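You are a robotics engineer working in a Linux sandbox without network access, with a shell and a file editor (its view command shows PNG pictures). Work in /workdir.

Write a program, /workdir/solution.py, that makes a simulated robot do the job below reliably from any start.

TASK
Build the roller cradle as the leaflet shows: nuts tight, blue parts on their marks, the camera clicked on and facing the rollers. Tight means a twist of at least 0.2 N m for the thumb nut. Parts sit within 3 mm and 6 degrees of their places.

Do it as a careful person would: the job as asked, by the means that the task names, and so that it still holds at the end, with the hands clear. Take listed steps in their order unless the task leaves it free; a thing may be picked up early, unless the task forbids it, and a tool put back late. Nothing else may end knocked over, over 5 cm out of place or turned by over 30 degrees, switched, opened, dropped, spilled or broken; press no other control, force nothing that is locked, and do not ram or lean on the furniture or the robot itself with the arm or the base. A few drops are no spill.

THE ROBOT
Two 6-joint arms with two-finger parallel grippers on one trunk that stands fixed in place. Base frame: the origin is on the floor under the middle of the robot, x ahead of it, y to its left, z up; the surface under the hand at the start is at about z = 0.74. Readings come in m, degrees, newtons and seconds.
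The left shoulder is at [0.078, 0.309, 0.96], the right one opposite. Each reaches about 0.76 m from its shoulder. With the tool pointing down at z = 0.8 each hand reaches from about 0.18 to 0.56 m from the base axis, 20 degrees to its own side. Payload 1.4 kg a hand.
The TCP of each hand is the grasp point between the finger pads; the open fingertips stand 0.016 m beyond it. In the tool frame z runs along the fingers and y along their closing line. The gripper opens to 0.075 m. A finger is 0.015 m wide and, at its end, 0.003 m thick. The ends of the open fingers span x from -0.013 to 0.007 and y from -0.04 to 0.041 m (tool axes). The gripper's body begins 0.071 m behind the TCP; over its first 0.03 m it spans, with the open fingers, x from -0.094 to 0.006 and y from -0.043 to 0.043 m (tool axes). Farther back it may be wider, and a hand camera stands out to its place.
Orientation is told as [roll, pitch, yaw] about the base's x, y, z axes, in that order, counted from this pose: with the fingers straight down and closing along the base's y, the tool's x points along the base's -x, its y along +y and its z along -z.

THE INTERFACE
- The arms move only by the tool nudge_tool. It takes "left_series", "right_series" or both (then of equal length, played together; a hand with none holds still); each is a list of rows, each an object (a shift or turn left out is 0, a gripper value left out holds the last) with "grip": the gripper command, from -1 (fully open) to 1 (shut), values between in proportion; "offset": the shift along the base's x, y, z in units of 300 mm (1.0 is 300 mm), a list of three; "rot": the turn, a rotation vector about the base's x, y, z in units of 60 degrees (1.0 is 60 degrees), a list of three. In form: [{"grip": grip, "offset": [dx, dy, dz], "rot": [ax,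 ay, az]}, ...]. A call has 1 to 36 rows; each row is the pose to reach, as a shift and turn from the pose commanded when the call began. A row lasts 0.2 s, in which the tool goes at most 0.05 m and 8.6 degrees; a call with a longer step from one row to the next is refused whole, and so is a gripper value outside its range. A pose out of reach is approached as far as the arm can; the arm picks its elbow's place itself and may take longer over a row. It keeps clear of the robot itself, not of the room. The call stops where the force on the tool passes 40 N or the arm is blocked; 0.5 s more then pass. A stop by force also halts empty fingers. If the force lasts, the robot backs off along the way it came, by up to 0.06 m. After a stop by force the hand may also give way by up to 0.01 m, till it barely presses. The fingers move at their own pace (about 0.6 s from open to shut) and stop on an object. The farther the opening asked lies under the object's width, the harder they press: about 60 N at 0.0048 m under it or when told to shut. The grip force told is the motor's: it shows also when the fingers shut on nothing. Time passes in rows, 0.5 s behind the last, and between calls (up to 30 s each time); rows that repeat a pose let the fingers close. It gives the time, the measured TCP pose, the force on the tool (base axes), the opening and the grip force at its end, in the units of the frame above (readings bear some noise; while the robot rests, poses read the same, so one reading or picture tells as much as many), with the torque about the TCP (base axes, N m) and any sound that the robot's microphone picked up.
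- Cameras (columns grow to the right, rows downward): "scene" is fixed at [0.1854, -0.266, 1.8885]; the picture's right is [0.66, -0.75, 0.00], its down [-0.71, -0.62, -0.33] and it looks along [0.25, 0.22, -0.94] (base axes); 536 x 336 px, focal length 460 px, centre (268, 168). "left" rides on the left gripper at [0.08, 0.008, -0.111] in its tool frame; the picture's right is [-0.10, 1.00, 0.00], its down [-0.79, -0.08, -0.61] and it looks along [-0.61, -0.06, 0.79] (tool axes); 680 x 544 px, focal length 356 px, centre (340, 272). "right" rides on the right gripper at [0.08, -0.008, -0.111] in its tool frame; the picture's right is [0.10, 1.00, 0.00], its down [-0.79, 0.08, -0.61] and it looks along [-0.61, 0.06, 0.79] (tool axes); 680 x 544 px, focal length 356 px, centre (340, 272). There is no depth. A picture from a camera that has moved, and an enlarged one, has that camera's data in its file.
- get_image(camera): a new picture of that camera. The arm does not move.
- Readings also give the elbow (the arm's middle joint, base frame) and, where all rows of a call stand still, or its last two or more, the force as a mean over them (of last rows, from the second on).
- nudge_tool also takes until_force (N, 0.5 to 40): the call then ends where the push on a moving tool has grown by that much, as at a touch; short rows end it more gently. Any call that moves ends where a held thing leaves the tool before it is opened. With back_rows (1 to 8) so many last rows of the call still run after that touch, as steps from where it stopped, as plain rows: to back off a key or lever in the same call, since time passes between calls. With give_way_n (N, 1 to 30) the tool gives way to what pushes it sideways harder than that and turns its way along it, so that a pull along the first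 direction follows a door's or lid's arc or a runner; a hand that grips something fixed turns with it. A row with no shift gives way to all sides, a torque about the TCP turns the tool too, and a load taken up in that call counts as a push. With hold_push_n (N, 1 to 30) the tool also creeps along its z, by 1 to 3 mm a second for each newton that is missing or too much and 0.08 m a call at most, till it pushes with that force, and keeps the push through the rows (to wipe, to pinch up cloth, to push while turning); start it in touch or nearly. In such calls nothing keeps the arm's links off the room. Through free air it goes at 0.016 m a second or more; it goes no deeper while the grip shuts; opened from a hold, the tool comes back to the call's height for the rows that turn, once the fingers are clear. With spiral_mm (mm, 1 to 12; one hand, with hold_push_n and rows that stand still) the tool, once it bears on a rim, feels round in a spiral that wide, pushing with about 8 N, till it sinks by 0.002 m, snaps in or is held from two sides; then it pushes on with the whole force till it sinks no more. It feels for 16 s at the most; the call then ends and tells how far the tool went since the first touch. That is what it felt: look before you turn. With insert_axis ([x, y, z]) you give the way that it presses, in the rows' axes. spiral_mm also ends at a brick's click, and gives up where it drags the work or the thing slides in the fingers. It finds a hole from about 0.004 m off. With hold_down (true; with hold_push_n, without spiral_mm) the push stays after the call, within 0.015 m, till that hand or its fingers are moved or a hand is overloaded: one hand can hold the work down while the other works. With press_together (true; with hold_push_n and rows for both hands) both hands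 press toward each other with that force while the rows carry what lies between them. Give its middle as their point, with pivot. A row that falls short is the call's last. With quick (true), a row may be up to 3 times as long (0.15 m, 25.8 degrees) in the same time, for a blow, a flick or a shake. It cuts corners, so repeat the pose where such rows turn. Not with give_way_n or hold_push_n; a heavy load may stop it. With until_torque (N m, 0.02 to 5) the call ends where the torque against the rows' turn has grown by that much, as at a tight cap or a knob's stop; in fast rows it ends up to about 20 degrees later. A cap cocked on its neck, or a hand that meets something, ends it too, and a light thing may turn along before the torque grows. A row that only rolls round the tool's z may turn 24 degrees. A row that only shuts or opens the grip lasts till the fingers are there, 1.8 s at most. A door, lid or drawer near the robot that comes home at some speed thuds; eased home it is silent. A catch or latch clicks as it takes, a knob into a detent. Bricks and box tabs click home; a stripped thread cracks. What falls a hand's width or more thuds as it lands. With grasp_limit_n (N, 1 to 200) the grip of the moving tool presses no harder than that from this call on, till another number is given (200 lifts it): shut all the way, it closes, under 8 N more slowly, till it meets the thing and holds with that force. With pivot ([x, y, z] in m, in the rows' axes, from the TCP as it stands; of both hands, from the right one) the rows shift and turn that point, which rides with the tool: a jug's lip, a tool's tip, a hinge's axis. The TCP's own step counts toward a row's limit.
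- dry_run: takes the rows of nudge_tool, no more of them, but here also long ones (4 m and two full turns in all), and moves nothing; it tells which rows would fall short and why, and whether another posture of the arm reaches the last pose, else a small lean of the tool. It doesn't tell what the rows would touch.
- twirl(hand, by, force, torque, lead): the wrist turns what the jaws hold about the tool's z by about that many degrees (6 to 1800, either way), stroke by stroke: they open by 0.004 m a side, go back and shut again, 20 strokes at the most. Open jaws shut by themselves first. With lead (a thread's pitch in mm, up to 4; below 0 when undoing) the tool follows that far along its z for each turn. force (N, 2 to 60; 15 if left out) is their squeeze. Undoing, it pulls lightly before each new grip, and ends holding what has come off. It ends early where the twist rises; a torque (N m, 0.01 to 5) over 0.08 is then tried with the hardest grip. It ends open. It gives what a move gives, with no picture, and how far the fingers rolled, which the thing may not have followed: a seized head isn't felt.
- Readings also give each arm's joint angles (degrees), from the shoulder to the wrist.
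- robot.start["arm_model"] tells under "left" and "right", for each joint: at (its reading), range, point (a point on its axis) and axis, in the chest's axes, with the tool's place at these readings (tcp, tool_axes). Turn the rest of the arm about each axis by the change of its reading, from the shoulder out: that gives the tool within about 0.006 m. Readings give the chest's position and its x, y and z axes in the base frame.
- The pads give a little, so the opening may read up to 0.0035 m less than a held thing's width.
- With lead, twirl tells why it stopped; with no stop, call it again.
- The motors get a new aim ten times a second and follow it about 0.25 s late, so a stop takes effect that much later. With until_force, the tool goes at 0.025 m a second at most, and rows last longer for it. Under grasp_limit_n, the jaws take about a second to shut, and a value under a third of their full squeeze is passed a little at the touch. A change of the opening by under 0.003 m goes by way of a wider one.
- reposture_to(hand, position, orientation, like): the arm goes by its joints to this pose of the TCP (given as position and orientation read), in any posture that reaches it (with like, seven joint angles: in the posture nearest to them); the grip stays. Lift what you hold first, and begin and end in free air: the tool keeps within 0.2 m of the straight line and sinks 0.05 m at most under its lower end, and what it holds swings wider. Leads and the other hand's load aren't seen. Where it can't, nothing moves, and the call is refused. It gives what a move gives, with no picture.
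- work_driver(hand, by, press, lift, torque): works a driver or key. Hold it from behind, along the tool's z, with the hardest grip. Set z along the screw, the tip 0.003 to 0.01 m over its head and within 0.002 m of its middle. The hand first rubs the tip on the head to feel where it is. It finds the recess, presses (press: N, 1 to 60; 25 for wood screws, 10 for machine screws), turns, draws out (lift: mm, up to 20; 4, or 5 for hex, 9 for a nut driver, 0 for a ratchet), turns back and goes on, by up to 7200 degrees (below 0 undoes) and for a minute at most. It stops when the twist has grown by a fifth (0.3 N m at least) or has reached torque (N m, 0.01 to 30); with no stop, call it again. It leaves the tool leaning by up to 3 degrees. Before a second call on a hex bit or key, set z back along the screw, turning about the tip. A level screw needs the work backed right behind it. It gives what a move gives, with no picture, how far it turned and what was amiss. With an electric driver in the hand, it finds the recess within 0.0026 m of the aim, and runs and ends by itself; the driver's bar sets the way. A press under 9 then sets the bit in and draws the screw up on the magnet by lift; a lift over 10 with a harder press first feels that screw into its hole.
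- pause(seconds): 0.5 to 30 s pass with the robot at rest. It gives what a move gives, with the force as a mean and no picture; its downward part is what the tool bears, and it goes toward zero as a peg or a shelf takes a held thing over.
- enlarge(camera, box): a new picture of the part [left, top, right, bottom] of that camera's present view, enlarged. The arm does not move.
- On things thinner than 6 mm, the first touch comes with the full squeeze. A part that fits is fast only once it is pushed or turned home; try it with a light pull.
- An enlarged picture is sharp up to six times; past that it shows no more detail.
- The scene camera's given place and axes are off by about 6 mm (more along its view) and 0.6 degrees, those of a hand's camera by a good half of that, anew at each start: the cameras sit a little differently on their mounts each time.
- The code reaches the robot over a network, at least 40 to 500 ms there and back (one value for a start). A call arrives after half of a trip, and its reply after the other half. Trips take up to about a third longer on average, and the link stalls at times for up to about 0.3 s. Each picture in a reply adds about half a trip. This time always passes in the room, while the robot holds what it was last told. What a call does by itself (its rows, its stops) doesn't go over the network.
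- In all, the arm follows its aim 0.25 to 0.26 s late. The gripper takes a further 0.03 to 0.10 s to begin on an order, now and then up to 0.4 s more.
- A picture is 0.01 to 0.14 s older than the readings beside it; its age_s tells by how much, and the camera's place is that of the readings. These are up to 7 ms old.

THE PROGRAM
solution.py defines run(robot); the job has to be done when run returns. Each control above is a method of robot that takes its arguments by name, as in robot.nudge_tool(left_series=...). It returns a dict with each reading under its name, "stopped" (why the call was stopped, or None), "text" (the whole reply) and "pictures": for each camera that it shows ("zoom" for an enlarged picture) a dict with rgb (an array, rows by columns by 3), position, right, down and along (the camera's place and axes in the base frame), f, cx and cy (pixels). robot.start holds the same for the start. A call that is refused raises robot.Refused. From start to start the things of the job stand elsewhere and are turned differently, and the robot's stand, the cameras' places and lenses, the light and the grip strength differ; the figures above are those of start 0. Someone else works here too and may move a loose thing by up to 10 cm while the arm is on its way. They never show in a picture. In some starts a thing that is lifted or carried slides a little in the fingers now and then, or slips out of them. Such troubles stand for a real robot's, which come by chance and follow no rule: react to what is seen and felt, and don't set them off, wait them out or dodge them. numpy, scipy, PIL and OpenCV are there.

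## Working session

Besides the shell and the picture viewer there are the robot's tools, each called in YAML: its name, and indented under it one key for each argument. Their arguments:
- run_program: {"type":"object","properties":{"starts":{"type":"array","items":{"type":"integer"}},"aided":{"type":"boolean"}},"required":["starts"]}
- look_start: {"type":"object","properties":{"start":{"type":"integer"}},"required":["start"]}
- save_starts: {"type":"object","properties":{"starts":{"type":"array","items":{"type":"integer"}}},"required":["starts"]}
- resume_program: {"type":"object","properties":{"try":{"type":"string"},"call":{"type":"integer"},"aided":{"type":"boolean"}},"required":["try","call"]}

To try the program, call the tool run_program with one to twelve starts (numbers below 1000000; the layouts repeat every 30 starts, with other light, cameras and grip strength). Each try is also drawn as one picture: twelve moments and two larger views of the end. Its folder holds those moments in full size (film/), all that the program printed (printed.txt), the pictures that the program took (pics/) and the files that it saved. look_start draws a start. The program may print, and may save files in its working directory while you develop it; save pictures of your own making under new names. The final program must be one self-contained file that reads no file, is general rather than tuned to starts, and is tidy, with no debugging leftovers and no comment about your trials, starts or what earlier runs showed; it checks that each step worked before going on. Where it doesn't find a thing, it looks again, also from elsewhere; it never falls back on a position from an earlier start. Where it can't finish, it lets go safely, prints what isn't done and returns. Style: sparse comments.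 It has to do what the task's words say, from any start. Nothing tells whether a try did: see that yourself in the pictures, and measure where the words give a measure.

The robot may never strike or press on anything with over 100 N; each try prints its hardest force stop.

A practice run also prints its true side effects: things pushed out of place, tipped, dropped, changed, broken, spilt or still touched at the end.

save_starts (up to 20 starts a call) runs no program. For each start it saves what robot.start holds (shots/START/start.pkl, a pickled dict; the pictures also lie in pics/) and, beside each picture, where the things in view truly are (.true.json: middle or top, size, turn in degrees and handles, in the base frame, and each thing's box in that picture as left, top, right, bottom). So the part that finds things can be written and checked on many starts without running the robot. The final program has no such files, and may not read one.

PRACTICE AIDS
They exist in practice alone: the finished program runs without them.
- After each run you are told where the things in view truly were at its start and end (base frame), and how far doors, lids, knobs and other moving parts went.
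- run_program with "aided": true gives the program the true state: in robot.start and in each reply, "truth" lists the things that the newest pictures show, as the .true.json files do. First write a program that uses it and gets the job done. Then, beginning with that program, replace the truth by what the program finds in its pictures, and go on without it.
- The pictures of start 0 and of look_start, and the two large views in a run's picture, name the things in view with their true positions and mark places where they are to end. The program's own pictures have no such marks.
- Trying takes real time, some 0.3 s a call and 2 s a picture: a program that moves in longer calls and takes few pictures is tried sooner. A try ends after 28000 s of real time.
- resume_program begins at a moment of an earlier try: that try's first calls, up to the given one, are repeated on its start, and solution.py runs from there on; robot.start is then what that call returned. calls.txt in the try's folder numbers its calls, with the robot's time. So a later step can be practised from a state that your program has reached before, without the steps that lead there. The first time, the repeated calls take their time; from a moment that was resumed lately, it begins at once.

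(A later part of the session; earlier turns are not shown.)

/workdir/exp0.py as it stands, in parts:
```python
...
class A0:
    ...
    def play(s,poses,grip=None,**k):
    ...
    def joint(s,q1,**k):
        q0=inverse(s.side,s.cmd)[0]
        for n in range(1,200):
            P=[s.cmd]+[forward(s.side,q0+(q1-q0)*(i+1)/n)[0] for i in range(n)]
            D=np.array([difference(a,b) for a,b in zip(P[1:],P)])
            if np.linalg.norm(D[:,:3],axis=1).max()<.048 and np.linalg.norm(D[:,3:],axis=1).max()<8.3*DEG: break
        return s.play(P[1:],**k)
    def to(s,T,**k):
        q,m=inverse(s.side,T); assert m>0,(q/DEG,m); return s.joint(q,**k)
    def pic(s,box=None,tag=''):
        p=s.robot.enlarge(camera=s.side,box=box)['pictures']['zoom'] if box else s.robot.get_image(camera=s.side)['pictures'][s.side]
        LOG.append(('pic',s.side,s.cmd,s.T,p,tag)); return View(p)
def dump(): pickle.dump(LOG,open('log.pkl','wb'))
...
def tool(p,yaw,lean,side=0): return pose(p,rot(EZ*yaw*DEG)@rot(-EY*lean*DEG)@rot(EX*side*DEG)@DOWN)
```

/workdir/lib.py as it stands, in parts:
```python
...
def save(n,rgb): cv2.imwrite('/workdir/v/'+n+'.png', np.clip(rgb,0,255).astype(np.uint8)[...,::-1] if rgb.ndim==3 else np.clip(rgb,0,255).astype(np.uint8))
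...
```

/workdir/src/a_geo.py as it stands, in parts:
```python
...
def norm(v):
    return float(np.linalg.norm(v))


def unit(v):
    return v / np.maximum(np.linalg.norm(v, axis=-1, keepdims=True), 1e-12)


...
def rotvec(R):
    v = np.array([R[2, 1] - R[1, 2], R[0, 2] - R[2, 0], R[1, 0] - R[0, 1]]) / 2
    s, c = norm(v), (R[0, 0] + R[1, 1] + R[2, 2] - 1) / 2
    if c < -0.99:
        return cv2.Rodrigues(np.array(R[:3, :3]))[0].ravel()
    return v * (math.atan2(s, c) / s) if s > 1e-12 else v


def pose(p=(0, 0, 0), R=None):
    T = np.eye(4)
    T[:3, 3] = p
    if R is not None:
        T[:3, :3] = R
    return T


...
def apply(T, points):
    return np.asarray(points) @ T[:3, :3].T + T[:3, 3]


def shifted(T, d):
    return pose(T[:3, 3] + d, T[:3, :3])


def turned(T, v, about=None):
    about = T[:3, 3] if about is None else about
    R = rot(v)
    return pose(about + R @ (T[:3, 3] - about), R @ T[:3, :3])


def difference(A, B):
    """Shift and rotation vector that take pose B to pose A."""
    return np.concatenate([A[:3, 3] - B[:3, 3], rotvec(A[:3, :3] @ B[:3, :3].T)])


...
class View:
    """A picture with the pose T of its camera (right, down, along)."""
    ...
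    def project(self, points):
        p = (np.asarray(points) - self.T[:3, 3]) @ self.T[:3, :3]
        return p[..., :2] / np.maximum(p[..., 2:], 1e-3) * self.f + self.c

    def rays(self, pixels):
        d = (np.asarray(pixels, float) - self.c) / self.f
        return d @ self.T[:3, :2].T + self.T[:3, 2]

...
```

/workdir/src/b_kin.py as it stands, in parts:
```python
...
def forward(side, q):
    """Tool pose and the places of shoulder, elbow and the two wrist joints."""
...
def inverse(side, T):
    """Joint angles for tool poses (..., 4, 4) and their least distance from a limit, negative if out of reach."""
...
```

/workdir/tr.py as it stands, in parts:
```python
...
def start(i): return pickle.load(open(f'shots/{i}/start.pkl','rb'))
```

View /workdir/v/a.png

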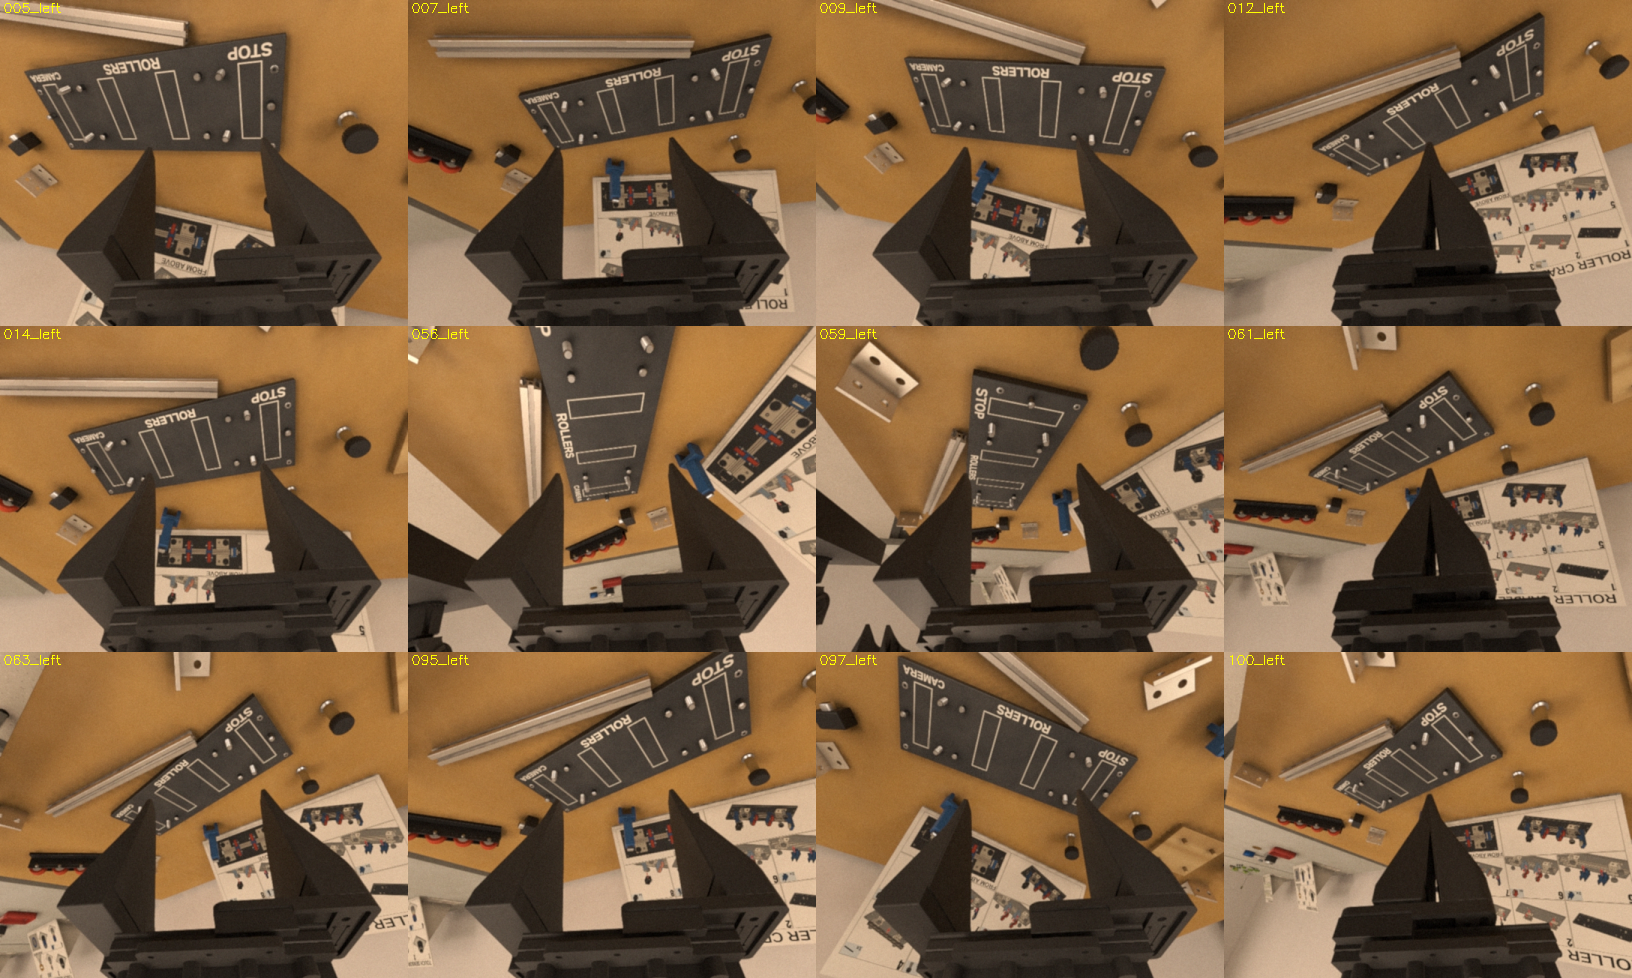

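```bash
cd /workdir && cat > src/c_shape.py <<'EOF'


# ---------------------------------------------------------------- shapes (drawn in millimetres)

WOOD, BLACK, METAL, BLUE, RED = range(5)


class Solid:
    """A convex piece of a thing."""

    def __init__(self, corners, colour, drawn=True):
        self.corners, self.colour, self.drawn = np.array(corners, float) * MM, colour, drawn
        self.hull = ConvexHull(self.corners)
        self.planes = np.unique(np.round(self.hull.equations, 7), axis=0)
        self.centre = (self.corners.min(0) + self.corners.max(0)) / 2
        self.radius = np.linalg.norm(self.corners - self.centre, axis=1).max()

    def distance(self, points):
        return (points @ self.planes[:, :3].T + self.planes[:, 3]).max(-1)

    def hides(self, eye, points):
        """Whether the solid stands between the eye and each point."""
        way = eye - points
        t = np.clip(((self.centre - points) * way).sum(1) / (way * way).sum(1), 0, 1)
        near = ((points + t[:, None] * way - self.centre) ** 2).sum(1) < self.radius ** 2
        if near.any():
            height = points[near] @ self.planes[:, :3].T + self.planes[:, 3] + 0.02 * MM
            rate = way[near] @ self.planes[:, :3].T + 1e-15
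            t = -height / rate
            near[near] = np.where(rate < 0, t, 0).max(1).clip(0) < np.where(rate > 0, t, 1).min(1)
        return near

    def edges(self):
        normals = self.hull.equations[:, :3]
        for i, (face, others) in enumerate(zip(self.hull.simplices, self.hull.neighbors)):
            for k, j in enumerate(others):
                if j > i and normals[i] @ normals[j] < 0.9999:
                    yield self.corners[face[k - 1]], self.corners[face[k - 2]], normals[i], normals[j]


def box(xs, ys, zs, colour, drawn=True):
    return Solid(list(itertools.product(xs, ys, zs)), colour, drawn)


def circle(centre, axis, radius, n=20):
    a = (np.arange(n) + 0.5) * 2 * math.pi / n
    u, v = np.eye(3)[(axis + 1) % 3], np.eye(3)[(axis + 2) % 3]
    return np.array(centre) + radius * (1 + 2 / n ** 2) * (np.outer(np.cos(a), u) + np.outer(np.sin(a), v))


def lathe(centre, axis, profile, colour, n=20):
    """A round piece; profile lists (place along the axis, radius)."""
    return Solid(np.vstack([circle(np.array(centre) + np.eye(3)[axis] * h, axis, r, n) for h, r in profile]), colour)


def prism(xs, outline, colour):
    return Solid([(x, y, z) for x in xs for y, z in outline], colour)


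def spread(a, b, step):
    n = max(1, round(norm(b - a) / step))
    return a + np.outer((np.arange(n) + 0.5) / n, b - a)


class Shape:
    """Convex pieces, and points on the edges that a camera may see: creases, outlines, holes and painted lines."""
    CREASE, ROUND, HOLLOW, HOLE, LINE = range(5)

    def __init__(self, solids, holes=(), lines=(), step=2.5):
        self.solids = solids
        self.corners = np.vstack([s.corners for s in solids])
        self.outer = Solid(self.corners / MM, solids[0].colour)
        self.corners = self.corners[self.outer.hull.vertices]
        self.centre, self.radius = self.outer.centre, self.outer.radius
        rows = []
        for solid in (s for s in solids if s.drawn):
            for a, b, n1, n2 in solid.edges():
                kind = self.ROUND if n1 @ n2 > 0.84 else self.CREASE
                points = spread(a, b, step * MM)
                rows += [(p, unit(b - a), n1, n2, kind, solid.colour, norm(b - a) / len(points)) for p in points]
        for kind, loops in ((self.HOLE, holes), (self.LINE, lines)):
            for loop, normal in loops:
                loop = np.array(loop) * MM
                for a, b in zip(loop, np.roll(loop, 1, 0)):
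                    points = spread(a, b, step * MM)
                    rows += [(p, unit(b - a), normal, normal, kind, METAL, norm(b - a) / len(points)) for p in points]
        columns = [np.array(c) for c in zip(*rows)]
        keep = self.sort_joints(*columns[:6])
        self.points, self.tangents, self.n1, self.n2, self.kind, self.colour, self.length = (c[keep] for c in columns)

    def sort_joints(self, points, tangents, n1, n2, kind, colour):
        """Drops edges buried where pieces meet flush, and marks those that lie in an inner corner."""
        a = (np.arange(24) + 0.5) * math.pi / 12
        ring = points[:, None] + 0.1 * MM * (np.cos(a)[:, None] * n1[:, None]
                                             + np.sin(a)[:, None] * np.cross(tangents, n1)[:, None])
        filled = (self.distance(ring) < 0).sum(1)
        piece = kind <= self.ROUND
        kind[piece & (filled > 12)] = self.HOLLOW
        return ~piece | (kind == self.ROUND) | ((filled != 12) & (filled < 22))

    def distance(self, points):
        return np.min([s.distance(points) for s in self.solids], axis=0)

    def hides(self, T, eye, points):
        back = inv(T)
        eye, points = apply(back, eye), apply(back, points)
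        hidden = self.outer.hides(eye, points)
        if hidden.any():
            hidden[hidden] = np.any([s.hides(eye, points[hidden]) for s in self.solids], axis=0)
        return hidden

    def facing(self, T, eye):
        """Indices of the edge points turned to the eye, and which of them lie on an outline."""
        way = apply(inv(T), eye) - self.points
        f1, f2 = (way * self.n1).sum(1) > 0, (way * self.n2).sum(1) > 0
        index = np.flatnonzero(np.where(self.kind == self.ROUND, f1 != f2, f1 | f2))
        return index, ((f1 != f2) & (self.kind <= self.ROUND))[index]
EOF
cat > t2.py <<'EOF'
from lib import *
# finger silhouettes, left hand
L=pickle.load(open('runs/005_start7/log.pkl','rb'))
P=[l for l in L if l[0]=='pic']
ims=[]
for k in (0,3,40,43):
    im=P[k][4]['rgb'].astype(float); im=255*(im/255*2.2).clip(0,1)**.8
    im=cv2.resize(im[190:544,40:660].astype(np.uint8),None,fx=1.4,fy=1.4,interpolation=cv2.INTER_CUBIC); ims.append(im)
save('a',np.vstack([np.hstack(ims[:2]),np.hstack(ims[2:])]))
EOF
python3 t2.py
```

```text
(no output)
```

View /workdir/v/a.png

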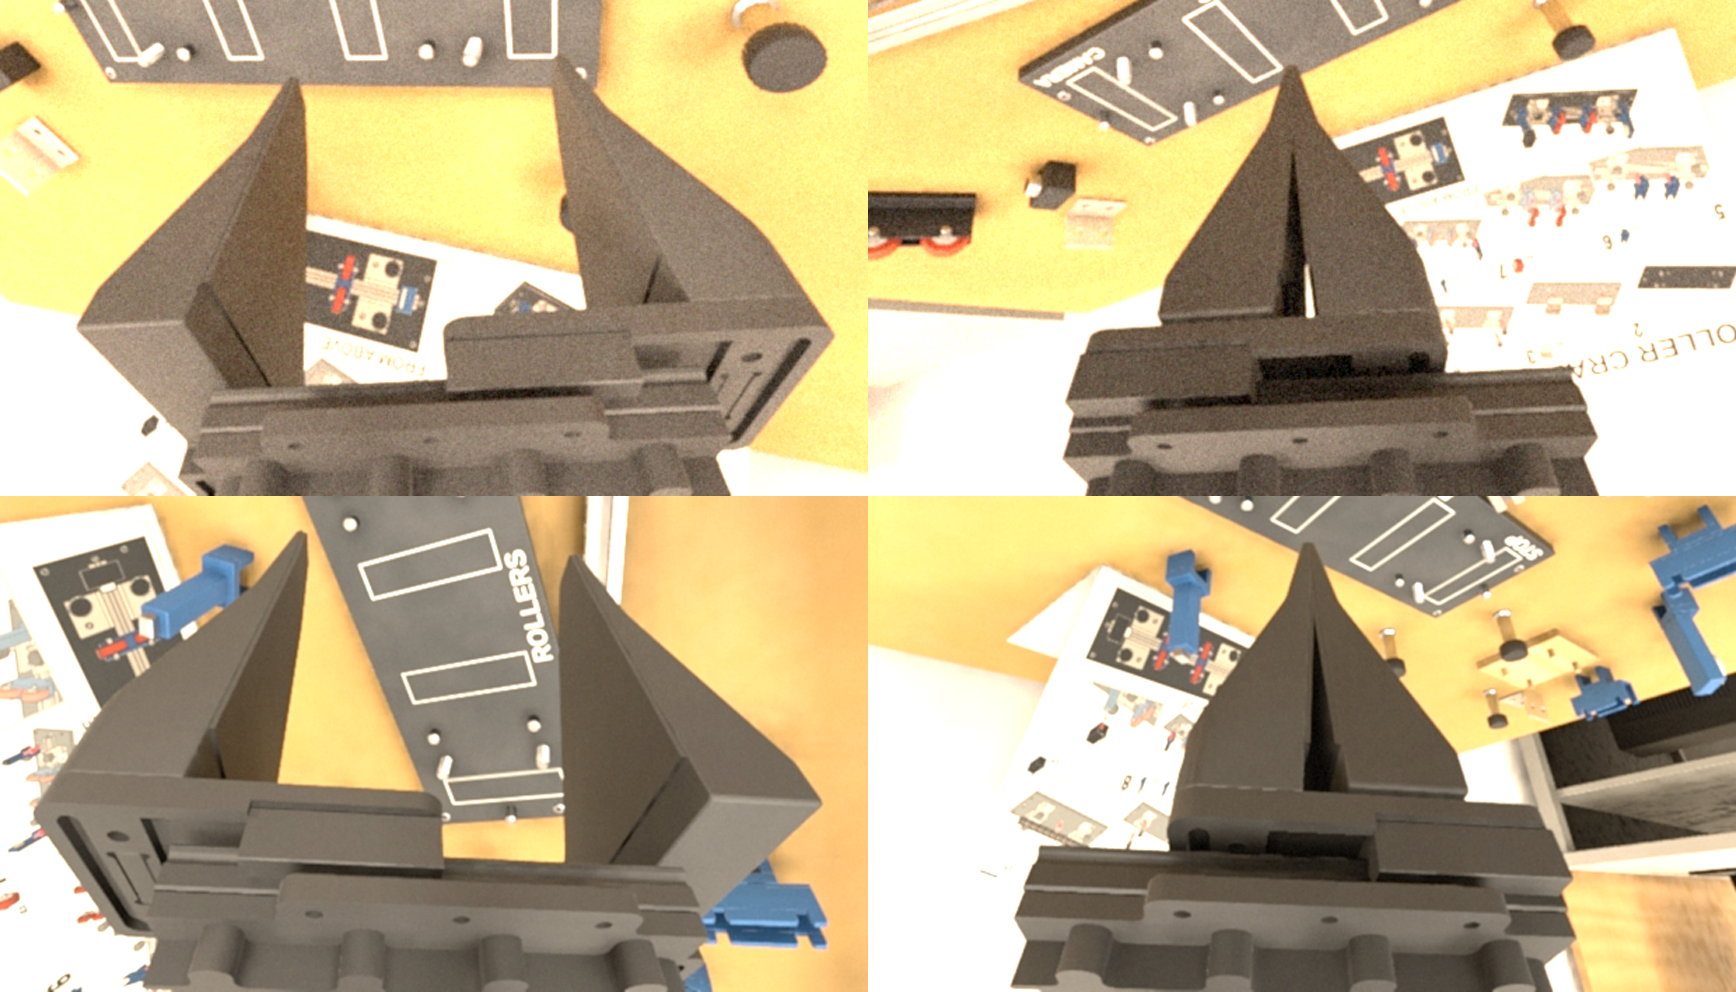

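```bash
cd /workdir && cat > t2.py <<'EOF'
from lib import *
L=pickle.load(open('runs/005_start7/log.pkl','rb'))
P=[l for l in L if l[0]=='pic']
np.set_printoptions(precision=1)
def cam(k):
    v=View(P[k][4]); v.T=inv(P[k][3])@v.T; return v
for h in ('left','right'):
    D=np.array([np.r_[cam(k).T[:3,3],rotvec(cam(k).T)] for k in range(len(P)) if P[k][1]==h]); print(h,D.mean(0).round(5).tolist(),D.std(0).round(5).tolist())
def px(p): return np.array([p[0]%868,p[1]%496])/1.4+[40,190]
def tri(v,a,b,sg):
    r1,r2=v.rays(px(a)),v.rays(px(b)); t=np.linalg.lstsq(np.array([r1,-r2]).T,[0,sg*.0375,0],rcond=None)[0]
    return (v.T[:3,3]+r2*t[1])/MM
def ony(v,a,y):
    r=v.rays(px(a)); return (v.T[:3,3]+r*(y*MM-v.T[1,3])/r[1])/MM
v=cam(0)
print('tip',tri(v,(296,79),(421,66),-1),tri(v,(560,55),(425,66),1))
print('corner',tri(v,(77,326),(292,316),-1),tri(v,(93,297),(301,273),-1), tri(v,(187,321),(409,309),-1),'r',tri(v,(765,236),(556,254),1),tri(v,(833,333),(578,356),1),tri(v,(447,328),(222,340),1))
print('knee',tri(v,(252,150),(398,137),-1),tri(v,(620,125),(460,132),1))
print('back',[ony(v,a,-38) for a in ((302,95),(306,130),(306,215),(305,380))],[ony(v,a,38) for a in ((557,70),(558,110),(575,220),(590,305))])
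v=cam(40)
print('tip',tri(v,(304,533),(1307,543),-1),tri(v,(571,556),(1311,543),1))
print('corner',tri(v,(821,801),(1467,791),1),tri(v,(806,771),(1460,750),1), tri(v,(711,797),(1347,783),1),'r',tri(v,(104,706),(1197,725),-1),tri(v,(35,803),(1170,826),-1),tri(v,(440,803),(1538,815),-1))
print('back',[ony(v,a,-38) for a in ((307,550),(305,585),(292,690),(278,780))],[ony(v,a,38) for a in ((566,570),(561,610),(562,720),(565,860))])
EOF
python3 t2.py
```

```text
left [0.08054, 0.00779, -0.11078, -0.49694, -0.54529, 1.60117] [0.00032, 0.00043, 0.00028, 0.00165, 0.00101, 0.00136]
right [0.08029, -0.00781, -0.11065, -0.53423, -0.4822, 1.41524] [0.00031, 0.00043, 0.00019, 0.00146, 0.0014, 0.00138]
tip [ 2.8  0.  13.8] [6.  1.4 8.5]
corner [  5.8 -21.6 -65.4] [  8.4 -20.7 -59. ] [  6.1  -2.  -65.5] r [  1.9  24.7 -53.6] [  3.7  23.5 -73.4] [  3.8 -33.5 -67.8]
knee [  0.8  -6.1 -15.3] [  3.8   9.3 -18.9]
back [array([ -5.5, -38. ,  16. ]), array([-15. , -38. ,  10.4]), array([-30.9, -38. , -10.6]), array([-57. , -38. , -46.8])] [array([ 2.1, 38. ,  6.7]), array([-8.4, 38. ,  2.1]), array([-25.5,  38. , -23.6]), array([-35.4,  38. , -42.1])]
tip [10.6  4.  11.3] [ 9.5  5.4 13.5]
corner [ 12.2  27.  -65.6] [ 14.4  26.9 -59.3] [ 13.2   7.4 -66. ] r [ 11.4 -17.2 -55.1] [ 10.4 -18.7 -72.8] [  9.2  39.3 -67.3]
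back [array([-11.1, -38. ,  36.9]), array([-21.5, -38. ,  30.7]), array([-43.3, -38. ,   2. ]), array([-56.1, -38. , -22.9])] [array([11.2, 38. ,  1.6]), array([ 1.8, 38. , -3.8]), array([-16.4,  38. , -26.7]), array([-35.8,  38. , -53.1])]
```

```bash
cd /workdir && cat > src/d_parts.py <<'EOF'


def both(a, b):
    return (a, b), (-a, -b)


SIGNS = list(itertools.product((-1, 1), repeat=2))
PLATE_TOP = TABLE_Z + 12 * MM
STUD_X, PIN_X, STUD_Y, STUD_TOP = 107, 81, 36.5, 21
SADDLE_X, END_X = 42, 137


def plate_shape():
    solids = [box((-170, 170), (-64, 64), (-12, 0), BLACK)]
    for a, b in SIGNS:
        solids.append(lathe((a * STUD_X, b * STUD_Y, 0), 2, [(0, 4), (STUD_TOP, 4)], METAL))
        solids.append(lathe((a * PIN_X, b * STUD_Y, 0), 2, [(0, 4), (8, 4)], METAL))
    solids += [lathe((x, 0, 0), 2, [(0, 4), (10, 4)], METAL) for x in (-160, 160)]
    marks = [([(x - 12, -43.5, 0), (x + 12, -43.5, 0), (x + 12, 43.5, 0), (x - 12, 43.5, 0)], EZ)
             for x in (-END_X, -SADDLE_X, SADDLE_X, END_X)]
    return Shape(solids, lines=marks, step=4)


def finger_shape(s):
    tip = [(6, 0, 14), (6, 2, 14), (0, 0, 16), (0, 2, 16)]
    knee = [(7, 0, -16), (7, 8, -16), (-28, 0, -16), (-28, 8, -16)]
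    root = [(9, 2, -66), (9, 24, -66), (-70, 2, -66), (-70, 24, -66)]
    return Shape([Solid(np.array(c) * (1, s, 1), BLACK) for c in (tip + knee, knee + root)])


PLATE = plate_shape()
FINGERS = {s: finger_shape(s) for s in (-1, 1)}
PALM = Shape([box((-94, 10), (-45, 45), (-100, -66), BLACK)])
EOF
cat > src/e_fit.py <<'EOF'


# ---------------------------------------------------------------- fitting shapes to a picture

def cross_matrix(v):
    return np.array([[0, -v[2], v[1]], [v[2], 0, -v[0]], [-v[1], v[0], 0]])


def freedom(about, shift, turn, axes=None):
    """Likely motions (mm along and degrees about the axes) as columns of twists about the origin."""
    axes = np.eye(3) if axes is None else axes[:3, :3]
    B = np.block([[axes * shift * MM, cross_matrix(about) @ axes * turn * DEG], [np.zeros((3, 3)), axes * turn * DEG]])
    return B[:, np.abs(B).sum(0) > 0]


def twisted(T, twist, about):
    return shifted(turned(T, twist[3:], about), twist[:3] + np.cross(twist[3:], about))


def sample(image, uv):
    flat = uv.reshape(len(uv), -1, 2).astype(np.float32)
    out = cv2.remap(image, flat, None, cv2.INTER_LINEAR, borderMode=cv2.BORDER_REPLICATE)
    return out.reshape(uv.shape[:-1] + image.shape[2:])


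class Fit:
    """Moves shapes within their freedoms till their edges lie on those of the picture.

    bodies: (shape, pose); freedoms: (twists, indices of the bodies that they move); blockers only hide.
    """

    def __init__(self, view, bodies, freedoms, blockers=()):
        self.view, self.blockers = view, list(blockers)
        self.shapes, self.start = [b[0] for b in bodies], [b[1] for b in bodies]
        ends = np.cumsum([0] + [B.shape[1] for B, _ in freedoms])
        self.columns = [slice(a, b) for a, b in zip(ends, ends[1:])]
        self.B = np.zeros((len(bodies), 6, ends[-1]))
        for (B, members), columns in zip(freedoms, self.columns):
            self.B[list(members), :, columns] = B
        self.x = np.zeros(ends[-1])
        self.cov = np.eye(ends[-1])
        self.about = self.start[0][:3, 3]
        self.support, self.seen = np.zeros(len(bodies)), np.zeros(len(bodies))
        if not hasattr(view, 'tones'):
            view.tones = cv2.GaussianBlur(np.sqrt(view.rgb.astype(np.float32) / np.percentile(view.rgb[::8, ::8], 80) + 0.03), (0, 0), 0.7)

    def poses(self):
        return [twisted(T, B @ self.x, self.about) for T, B in zip(self.start, self.B)]

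    def choose_edges(self):
        view, eye = self.view, self.view.T[:3, 3]
        bodies = list(zip(self.shapes, self.poses()))
        size = np.array(view.rgb.shape[1::-1])
        chosen = []
        for k, (shape, T) in enumerate(bodies):
            i, outline = shape.facing(T, eye)
            p = apply(T, shape.points[i])
            uv = view.project(p)
            along = (view.project(p + shape.tangents[i] @ T[:3, :3].T * MM) - uv) * (shape.length[i] / MM)[:, None]
            weight = np.minimum(np.linalg.norm(along, axis=1) / 5, 1)
            weight *= np.where(outline | (shape.kind[i] >= Shape.HOLE), 1, 0.3)
            lifted = p + unit(shape.n1[i] + shape.n2[i]) @ T[:3, :3].T * 0.1 * MM
            ok = ((uv > 3) & (uv < size - 4)).all(1) & ((p - eye) @ view.T[:3, 2] > 0.02)
            chosen.append([c[ok] for c in (np.full(len(i), k), shape.points[i], shape.tangents[i],
                                           shape.kind[i] == Shape.LINE, weight, i, lifted)])
        *columns, lifted = (np.concatenate(c) for c in zip(*chosen))
        ok = np.ones(len(lifted), bool)
        for shape, T in self.blockers + bodies:
            ok[ok] = ~shape.hides(T, eye, lifted[ok])
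        self.body, self.local, self.tangent, self.painted, self.weight, self.index = (c[ok] for c in columns)
        return ok.sum() >= 8

    def linearise(self):
        """Pixels of the edge points, their normals, and how the pixels move with the unknowns."""
        view = self.view
        T = np.array(self.poses())[self.body]
        p = np.einsum('nij,nj->ni', T[:, :3, :3], self.local) + T[:, :3, 3]
        c = (p - view.T[:3, 3]) @ view.T[:3, :3]
        ray = c[:, :2] / c[:, 2:]
        G = (view.T[:3, :2].T - ray[:, :, None] * view.T[:3, 2]) * (view.f / c[:, 2])[:, None, None]
        along = unit(np.einsum('nij,njk,nk->ni', G, T[:, :3, :3], self.tangent))
        J = np.concatenate([G, np.cross(p[:, None], G)], axis=2) @ self.B[self.body]
        return ray * view.f + view.c, along[:, ::-1] * (1, -1), J

    def strengths(self, uv, normal, reach, stride=1.0):
        """Strength of the picture's edges along each normal."""
        offsets = np.arange(-reach - 3, reach + 4) * stride
        line = uv[:, None] + offsets[:, None] * normal[:, None]
        beside = normal[:, None, ::-1] * (1, -1)
        tone = sum(sample(self.view.tones, line + s * beside) for s in (-1.6, 0, 1.6)) / 3
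        change = tone[:, 4:-2] - tone[:, 2:-4]
        grey = change.mean(2)
        strength = np.sqrt(grey ** 2 + 2 * ((change - grey[..., None]) ** 2).sum(2))
        g = tone[self.painted, :, 2]
        strength[self.painted] = (g[:, 3:-3] + (g[:, 2:-4] + g[:, 4:-2]) / 2 - g[:, :-6] - g[:, 6:]
                                  - np.abs(g[:, :-6] - g[:, 6:]) / 2).clip(0)
        return strength

    def search(self, rounds=5, count=500):
        """Coarse alignment by drawing poses from a narrowing spread."""
        if not self.choose_edges():
            return self
        uv, normal, J = self.linearise()
        rng = np.random.default_rng(0)
        pick = rng.choice(len(uv), min(len(uv), 220), False, self.weight / self.weight.sum())
        uv, J, painted, weight = uv[pick], J[pick], self.painted[pick], np.sqrt(self.weight[pick])
        reach = np.sqrt((J ** 2).sum(2)).max(1)
        lo = np.maximum((uv - 3 * reach[:, None]).min(0) - 8, 0).astype(int)
        hi = ((uv + 3 * reach[:, None]).max(0) + 8).astype(int)
        maps = edge_maps(self.view.tones[lo[1]:hi[1], lo[0]:hi[0]])
        layer = np.round(np.arctan2(normal[pick, 1], normal[pick, 0]) / math.pi * len(maps)).astype(int) % len(maps)
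        flow = J.reshape(-1, len(self.x)).T.astype(np.float32)
        tries = rng.normal(size=(4 * count, len(self.x))) * 1.3 - self.x
        tries[0] = 0
        for k in range(rounds):
            size = 0.5 * 0.55 ** k
            at = (uv - lo + 0.5 + (tries.astype(np.float32) @ flow).reshape(len(tries), -1, 2)).astype(int)
            gap = maps[layer, at[..., 1].clip(0, maps.shape[1] - 1), at[..., 0].clip(0, maps.shape[2] - 1)]
            score = (1 / (1 + (gap / max(1.2, 0.5 * size * np.median(reach))) ** 2)) @ weight / weight.sum()
            best = tries[np.argsort(0.002 * ((tries + self.x) ** 2).sum(1) - score)[:count // 20]]
            tries = np.vstack([best, np.repeat(best, 20, 0) + rng.normal(size=(count, len(self.x))) * size])
        self.x = self.x + best[0]
        return self

    def refine(self, reaches=(8, 5, 3, 2)):
        for n, reach in enumerate(reaches):
            if n in (0, 2) and not self.choose_edges():
                self.support[:] = 0
                return self
            uv, normal, J = self.linearise()
            J = np.einsum('ni,nij->nj', normal, J)
            s = self.strengths(uv, normal, reach + 1)
            left, mid, right = s[:, :-2], s[:, 1:-1], s[:, 2:]
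            peak = (mid > left) & (mid >= right)
            place = np.arange(-reach, reach + 1) + 0.5 * (right - left) / np.maximum(2 * mid - left - right, 1e-6) * peak
            merit = peak * np.clip((mid - 0.012) / 0.05, 0, 1) * (mid / (mid.max(1, keepdims=True) + 1e-6))
            step = np.zeros_like(self.x)
            for width in np.array([0.6, 0.4, 0.3]) * reach:
                like = merit * np.exp(-0.5 * ((place - (J @ step)[:, None]) / width) ** 2)
                total = like.sum(1) + 1e-9
                aim, trust = (like * place).sum(1) / total, total / (total + 0.15)
                w = trust * self.weight / (1.5 * width) ** 2
                self.cov = np.linalg.inv(J.T @ (J * w[:, None]) + np.eye(len(step)))
                step = self.cov @ (J.T @ (w * aim) - self.x)
            self.x = self.x + step
        self.last = uv, normal, aim - J @ step, trust, J
        self.seen = np.bincount(self.body, self.weight, len(self.shapes))
        self.support = np.bincount(self.body, self.weight * trust * 1.15, len(self.shapes)) / (self.seen + 1)
        return self


def edge_maps(tones, count=8):
    """For each of some directions, the distance to the nearest edge whose normal points about that way."""
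    gx, gy = cv2.Sobel(tones, cv2.CV_32F, 1, 0), cv2.Sobel(tones, cv2.CV_32F, 0, 1)
    xx, yy, xy = (gx * gx).sum(2), (gy * gy).sum(2), (gx * gy).sum(2)
    size, angle = np.sqrt(xx + yy) * 1000, 0.5 * np.arctan2(2 * xy, xx - yy)
    floor = max(3 * float(np.median(size)), 150)
    edge = cv2.Canny((size * np.cos(angle)).astype(np.int16), (size * np.sin(angle)).astype(np.int16),
                     floor, 1.8 * floor, L2gradient=True) > 0
    turn = angle[edge] / math.pi * count
    maps = []
    for k in range(count):
        blank = np.ones(edge.shape, np.uint8)
        blank[edge] = np.abs((turn - k + count / 2) % count - count / 2) > 1.1
        maps.append(np.minimum(cv2.distanceTransform(blank, cv2.DIST_L2, 3), 1000))
    return np.array(maps)
EOF
cat >> lib.py <<'EOF'
def draw(fit,sc=1,gain=1.3,crop=None):
    im=cv2.resize((fit.view.rgb*gain).clip(0,255).astype(np.uint8),None,fx=sc,fy=sc,interpolation=cv2.INTER_CUBIC)
    if not hasattr(fit,'body'): fit.choose_edges()
    if len(fit.body):
        uv,_,_=fit.linearise(); tr=fit.last[3] if hasattr(fit,'last') and len(fit.last[3])==len(uv) else np.ones(len(uv))
        for p,t in zip(uv,tr):
            x,y=((p+.5)*sc).astype(int)
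            if 0<=y<im.shape[0] and 0<=x<im.shape[1]: im[y:y+1+(sc>1.5),x:x+1+(sc>1.5)]=(0,255,0) if t>.5 else (255,0,255)
        if crop is not None and (fit.body==crop).any():
            u=uv[fit.body==crop]*sc; a=np.maximum(u.min(0)-25,0).astype(int); b=(u.max(0)+25).astype(int); im=im[a[1]:b[1],a[0]:b[0]]
    return im
def tile(ims,cols,size=None):
    if size: ims=[cv2.resize(i,None,fx=min(size[0]/i.shape[1],size[1]/i.shape[0]),fy=min(size[0]/i.shape[1],size[1]/i.shape[0]),interpolation=cv2.INTER_AREA) for i in ims]
    h=max(i.shape[0] for i in ims); w=max(i.shape[1] for i in ims)
    M=np.zeros(((len(ims)+cols-1)//cols*h,cols*w,3),np.uint8)
    for k,i in enumerate(ims): M[k//cols*h:k//cols*h+i.shape[0],k%cols*w:k%cols*w+i.shape[1]]=i
    return M
EOF
cat > t3.py <<'EOF'
from lib import *
MOUNT={'left':pose([0.0805,0.0079,-0.1107],rot([-0.4967,-0.5463,1.6015])),'right':pose([0.0805,-0.0079,-0.1107],rot([-0.5339,-0.483,1.4154]))}
P0=pose([.449,0,.752],rot(EZ*-1.5788))
out={}
for st in (7,37,67):
    L=pickle.load(open(f'runs/005_start{st}/log.pkl','rb'))
    ims=[]; gap={}
    for l in L:
        if l[0]=='move': gap[l[1]]=l[4][l[1]+'_finger_gap']; continue
        h=l[1]; v=View(l[4]); Tt=v.T@inv(MOUNT[h])
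        bl=[(FINGERS[s],Tt@pose([0,s*gap[h]/2,0])) for s in (-1,1)]+[(PALM,Tt)]
        t=time.time()
        f=Fit(v,[(PLATE,P0)],[(freedom(Tt[:3,3],8,2.5),[0])],bl).search(7); t1=time.time()
        f.refine((12,8,5,3,2)); f=Fit(v,[(PLATE,f.poses()[0])],[(freedom(Tt[:3,3],8,2.5),[0])],bl).refine((4,3,2))
        Tc=P0@inv(f.poses()[0])@v.T; d=difference(Tc@inv(MOUNT[h]),Tt)
        if st==7: print(h,l[5],(d[:3]/MM).round(1),(d[3:]/DEG).round(2),f.support.round(2),f.seen.round(),'%.2f %.2f'%(t1-t,time.time()-t1))
        out.setdefault((st,h),[]).append((l[5],l[2],Tt,Tc,f.support[0],f))
        ims.append(draw(f))
    if st==7: save('a',tile([ims[i] for i in (0,3,24,41,43,66)],3))
pickle.dump(out,open('cal.pkl','wb'))
print({k:np.sort([x[4] for x in v])[:4].round(2) for k,v in out.items()})
EOF
python3 t3.py | awk 'NR<=30 || NR>68'
```

```text
Traceback (most recent call last):
  File "/workdir/t3.py", line 13, in <module>
    f=Fit(v,[(PLATE,P0)],[(freedom(Tt[:3,3],8,2.5),[0])],bl).search(7); t1=time.time()
  File "/workdir/src/e_fit.py", line 110, in search
    maps = edge_maps(self.view.tones[lo[1]:hi[1], lo[0]:hi[0]])
  File "/workdir/src/e_fit.py", line 154, in edge_maps
    gx, gy = cv2.Sobel(tones, cv2.CV_32F, 1, 0), cv2.Sobel(tones, cv2.CV_32F, 0, 1)
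             ~~~~~~~~~^^^^^^^^^^^^^^^^^^^^^^^^^
cv2.error: OpenCV(4.12.0) /io/opencv/modules/imgproc/src/filter.simd.hpp:3096: error: (-213:The function/feature is not implemented) Unsupported combination of buffer format (=22), and destination format (=21) in function 'getLinearColumnFilter'
```

View /workdir/v/a.png

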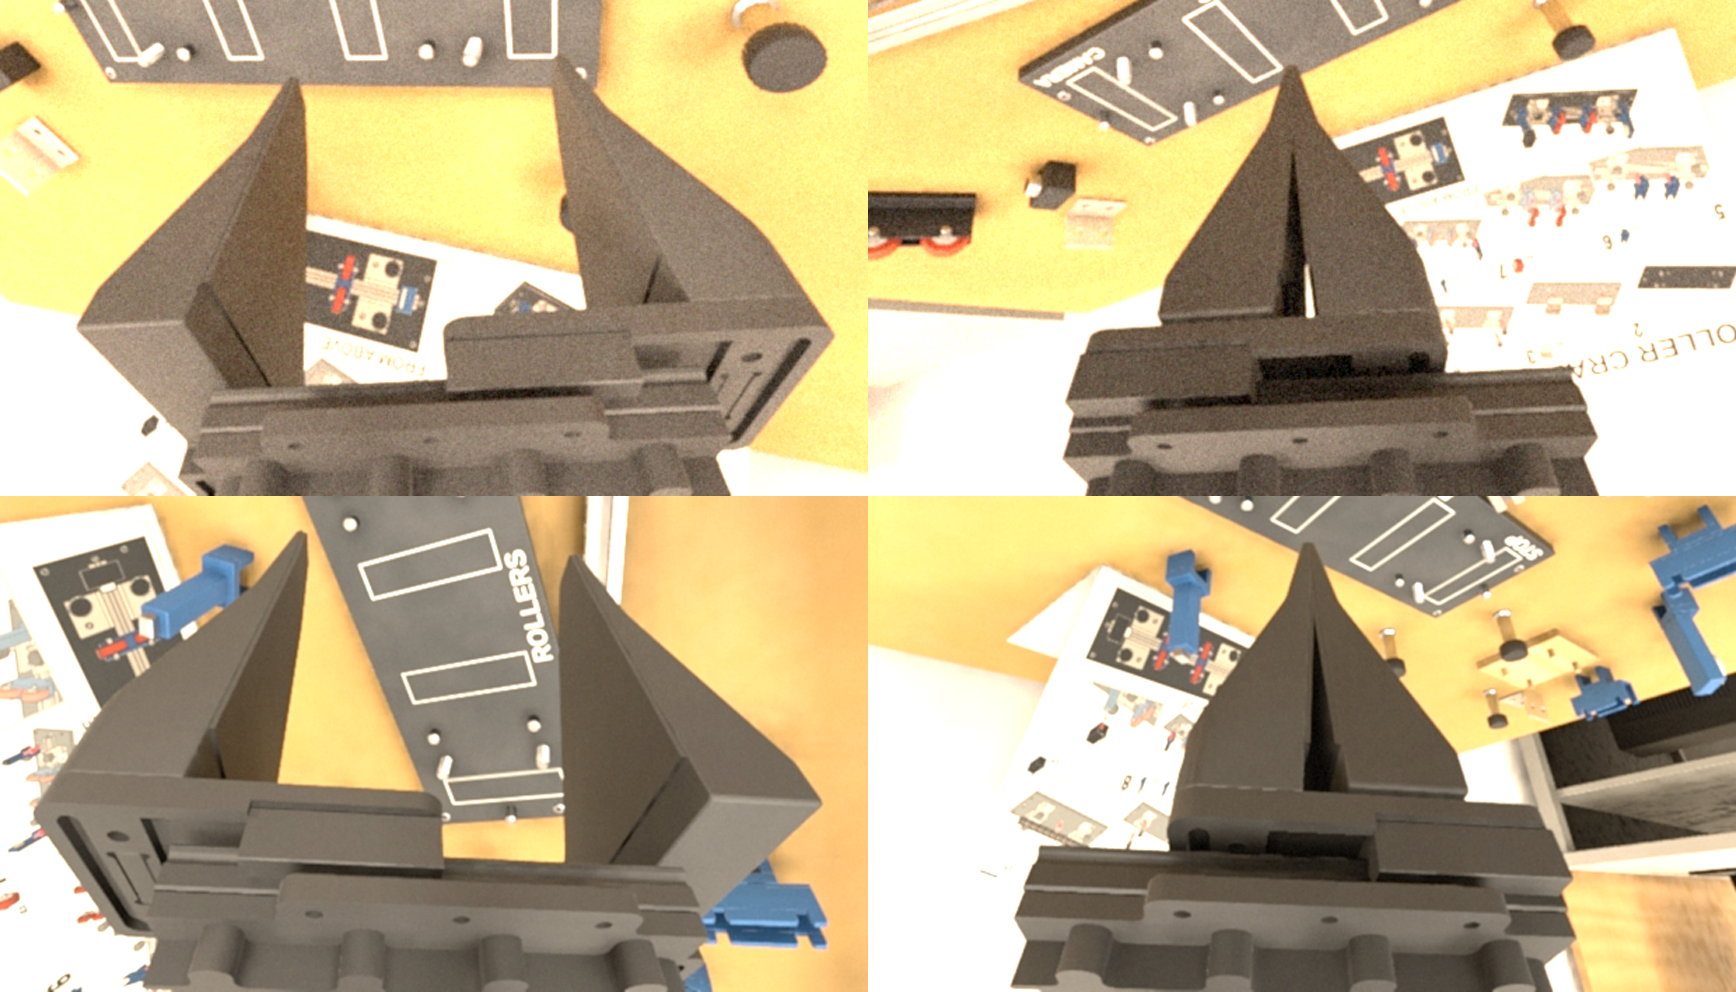

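```bash
cd /workdir && sed -i 's|/ np.percentile(view.rgb\[::8, ::8\], 80)|/ float(np.percentile(view.rgb[::8, ::8], 80))|' src/e_fit.py && python3 t3.py | awk 'NR<=30 || NR>68'
```

```text
left big [-5.  -3.9 -3.7] [-1.83 -2.63  0.52] [0.81] [509.] 0.07 0.03
left big [-10.   -7.1  -6.5] [-2.49 -1.68  0.26] [0.83] [457.] 0.06 0.03
left big [-5.6 -5.7 -3. ] [-2.09 -2.02  0.46] [0.88] [480.] 0.05 0.04
left big [-8.9 -4.7 -7.1] [-2.69 -1.65  0.36] [0.82] [435.] 0.06 0.03
left big [-5.9 -5.2 -5.7] [-2.18 -2.31  0.68] [0.88] [439.] 0.06 0.04
left j0 [-5.9 -5.7 -5.5] [-2.15 -2.33  0.53] [0.89] [451.] 0.05 0.03
left j0 [-5.8 -4.4 -5.8] [-2.23 -2.22  0.78] [0.89] [418.] 0.05 0.04
left j0 [-6.4 -6.2 -5.6] [-2.18 -2.18  0.53] [0.88] [432.] 0.06 0.03
left j1 [-6.6 -5.5 -5.7] [-2.16 -2.27  0.56] [0.89] [434.] 0.05 0.04
left j1 [-6.5 -6.2 -5.6] [-2.08 -2.12  0.5 ] [0.88] [433.] 0.06 0.03
left j1 [-6.1 -5.6 -5.3] [-2.17 -2.24  0.56] [0.88] [438.] 0.05 0.03
left j2 [-6.1 -5.5 -5.7] [-2.17 -2.28  0.59] [0.89] [425.] 0.06 0.03
left j2 [-6.  -4.6 -5.4] [-2.14 -2.17  0.62] [0.89] [443.] 0.06 0.03
left j2 [-5.4 -5.  -5.3] [-2.13 -2.21  0.69] [0.89] [436.] 0.05 0.04
left j3 [-5.5 -5.2 -6.2] [-2.21 -2.36  0.71] [0.89] [413.] 0.05 0.03
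left j3 [-6.  -5.6 -5.1] [-2.14 -2.17  0.56] [0.88] [451.] 0.05 0.03
left j3 [-5.7 -5.2 -5.8] [-2.22 -2.24  0.62] [0.89] [436.] 0.07 0.03
left j4 [-5.7 -5.2 -6. ] [-2.27 -2.21  0.66] [0.88] [449.] 0.05 0.03
left j4 [-5.9 -4.6 -5.9] [-2.11 -2.27  0.68] [0.89] [421.] 0.05 0.03
left j4 [-5.7 -5.  -5.7] [-2.25 -2.23  0.69] [0.89] [431.] 0.05 0.03
left j5 [-5.9 -5.3 -5.7] [-2.22 -2.25  0.66] [0.9] [427.] 0.05 0.05
left j5 [-6.2 -5.9 -5.5] [-2.18 -2.22  0.47] [0.89] [436.] 0.08 0.04
left j5 [-6.  -5.5 -5.8] [-2.19 -2.22  0.63] [0.89] [431.] 0.05 0.03
left big [-5.9 -2.2 -2.2] [-2.29 -2.03  0.15] [0.88] [336.] 0.05 0.03
left big [-3.2 -1.2 -1.5] [-1.79 -2.6   0.53] [0.87] [363.] 0.04 0.03
left big [-5.4 -3.6 -1.5] [-2.08 -2.68  0.25] [0.84] [383.] 0.05 0.03
left big [-8.4 -5.  -5.8] [-2.62 -2.44  0.32] [0.85] [343.] 0.05 0.03
left big [-8.5 -4.3 -5.1] [-2.59 -1.95  0.25] [0.83] [442.] 0.06 0.03
left big [-5.8 -7.5 -3.2] [-2.12 -1.92  0.35] [0.89] [470.] 0.06 0.04
left big [-4.4 -3.3 -0.9] [-1.64 -2.75  0.31] [0.86] [375.] 0.04 0.04
right big [ 3.   2.9 -0.6] [-0.88 -2.12  0.38] [0.79] [391.] 0.05 0.03
right big [ 3.9 -4.3 -4.6] [-0.58 -1.92  0.45] [0.84] [547.] 0.06 0.03
right big [ 3.9  5.2 -4. ] [-0.28 -1.69  0.75] [0.87] [396.] 0.06 0.03
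right big [ 4.5  0.2 -3.4] [-0.47 -2.09  0.51] [0.77] [404.] 0.06 0.03
right big [ 3.4  2.8 -3.8] [-0.74 -2.23  0.56] [0.78] [410.] 0.06 0.03
right big [ 3.3 -3.2 -3.6] [-0.55 -1.99  0.45] [0.83] [477.] 0.07 0.03
right big [ 3.8 -0.7 -4.7] [-0.63 -2.19  0.41] [0.83] [419.] 0.06 0.03
right big [ 2.3  9.4 -4.9] [-0.23 -1.32  0.73] [0.91] [388.] 0.05 0.03
right big [ 3.5  1.8 -5.7] [-0.68 -2.71  0.31] [0.84] [379.] 0.05 0.03
right big [ 1.1  8.2 -1.3] [-0.68 -1.93  0.58] [0.85] [320.] 0.05 0.03
right big [ 3.2  5.1 -2.9] [-0.63 -2.07  0.72] [0.85] [429.] 0.06 0.03
right big [ 0.1 -5.9 -4.9] [-0.74 -1.98  0.37] [0.81] [487.] 0.06 0.03
{(7, 'left'): array([0.81, 0.82, 0.82, 0.83]), (7, 'right'): array([0.77, 0.78, 0.79, 0.81]), (37, 'left'): array([0.84, 0.84, 0.84, 0.85]), (37, 'right'): array([0.83, 0.85, 0.85, 0.86]), (67, 'left'): array([0.81, 0.83, 0.84, 0.85]), (67, 'right'): array([0.81, 0.82, 0.83, 0.83])}
```

```bash
cd /workdir && cat >> exp0.py <<'EOF'
MOUNT0={'left':pose([0.0805,0.0079,-0.1107],rot([-0.4967,-0.5463,1.6015])),'right':pose([0.0805,-0.0079,-0.1107],rot([-0.5339,-0.483,1.4154]))}
def mosaic0(robot):
    v=View(robot.get_image(camera='scene')['pictures']['scene']); H,W=v.rgb.shape[:2]
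    k=int(np.clip(math.ceil(1000*norm(v.T[:3,3]-[.5,0,.74])/v.f),2,4))
    X,Y=np.meshgrid(np.linspace(.14,.86,40),np.linspace(-.72,.62,60)); uv=v.project(np.stack([X,Y,X*0+.76],-1)).reshape(-1,2)
    big=cv2.resize(v.rgb,None,fx=k,fy=k,interpolation=cv2.INTER_CUBIC); n=0
    for i in range(k):
        for j in range(k):
            b=[j*W/k,i*H/k,(j+1)*W/k,(i+1)*H/k]
            if ((uv>b[:2])&(uv<b[2:])).all(1).sum()>8:
                p=robot.enlarge(camera='scene',box=b)['pictures']['zoom']; big[i*H:(i+1)*H,j*W:(j+1)*W]=p['rgb']; n+=1
                chk=(p['f']/v.f,p['cx']+j*W-k*W/2,p['cy']+i*H-k*H/2)
    v.rgb=big; v.f*=k; v.c=(v.c+.5)*k-.5
    return v,n,chk
EOF
cat > solution.py <<'EOF'
import sys; sys.path.insert(0,'/workdir')
from exp0 import *
def run(robot):
    t0=time.time()
    st=int(os.getcwd().split('start')[-1])
    rng=np.random.default_rng(st)
    arms={h:A0(robot,h) for h in ('left','right')}
    park={h:np.array([s*75,-8,100,85,0,s*30])*DEG for h,s in (('left',1),('right',-1))}
    for h,a in arms.items(): a.joint(park[h])
    v,n,chk=mosaic0(robot); pickle.dump(v.__dict__,open('mosaic.pkl','wb')); print(n,chk)
    if st%30==7:
      T={'left':[('bracket',.298,.145,.76),('saddle',.303,.237,.767),('stop',.357,.359,.79),('nut',.477,.24,.766),('plate',.449,.1,.755)],
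       'right':[('post',.592,-.071,.788),('camera',.505,-.275,.755),('roller',.398,-.431,.76),('rail',.30,-.21,.75),('plate',.449,-.1,.755)]}
      for h in T:
        a=arms[h]
        for name,*p in T[h]:
            C=[]
            while len(C)<150:
                X=tool([0,0,0],rng.uniform(-180,180),rng.uniform(-20,40),rng.uniform(-10,10)); b=rng.uniform(15,34)*DEG
                ray=X[:3,:3]@np.array([-math.sin(b),0,math.cos(b)]); cam=X[:3,:3]@MOUNT0[h][:3,3]
                d=max(.2,(.885+cam[2]-p[2])/-ray[2]); X[:3,3]=p-ray*d-cam
                q,m=inverse(h,X); w=forward(h,q)[1]
                if m>3*DEG and d<.45 and ray[2]<0 and .2<X[0,3]<.55 and .16<(X[:3,3]+cam)[0]<.57 and w[3,0]>.18 and abs(X[1,3])<.6 and q[1]>-20*DEG: C.append((ray,X,d))
            ch=[0]
            while len(ch)<7: ch.append(int(np.argmax([min(norm(c[0]-C[j][0]) for j in ch) for c in C])))
            for j in sorted(ch,key=lambda j:inverse(h,C[j][1])[0][5]):
                ray,X,d=C[j]; a.to(X)
                c=apply(inv(a.T@MOUNT0[h]),p); u=c[:2]/c[2]*355.6+[340,272]; r=max(46,.075/c[2]*355.6)
                bx=[u[0]-r*1.25,max(0,u[1]-r),u[0]+r*1.25,max(0,u[1]-r)+2*r]
                a.pic([float(x) for x in bx],tag=name)
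        a.joint(park[h])
    else:
      for h,sg in (('left',1),('right',-1)):
        a=arms[h]; a.to(tool([.36,sg*.3,.93],0,-25))
        for g in (-1,0,1):
            a.play([a.cmd],grip=g); a.pic(tag='fing')
    dump(); print('real',time.time()-t0)
EOF
```

```text
(no output)
```

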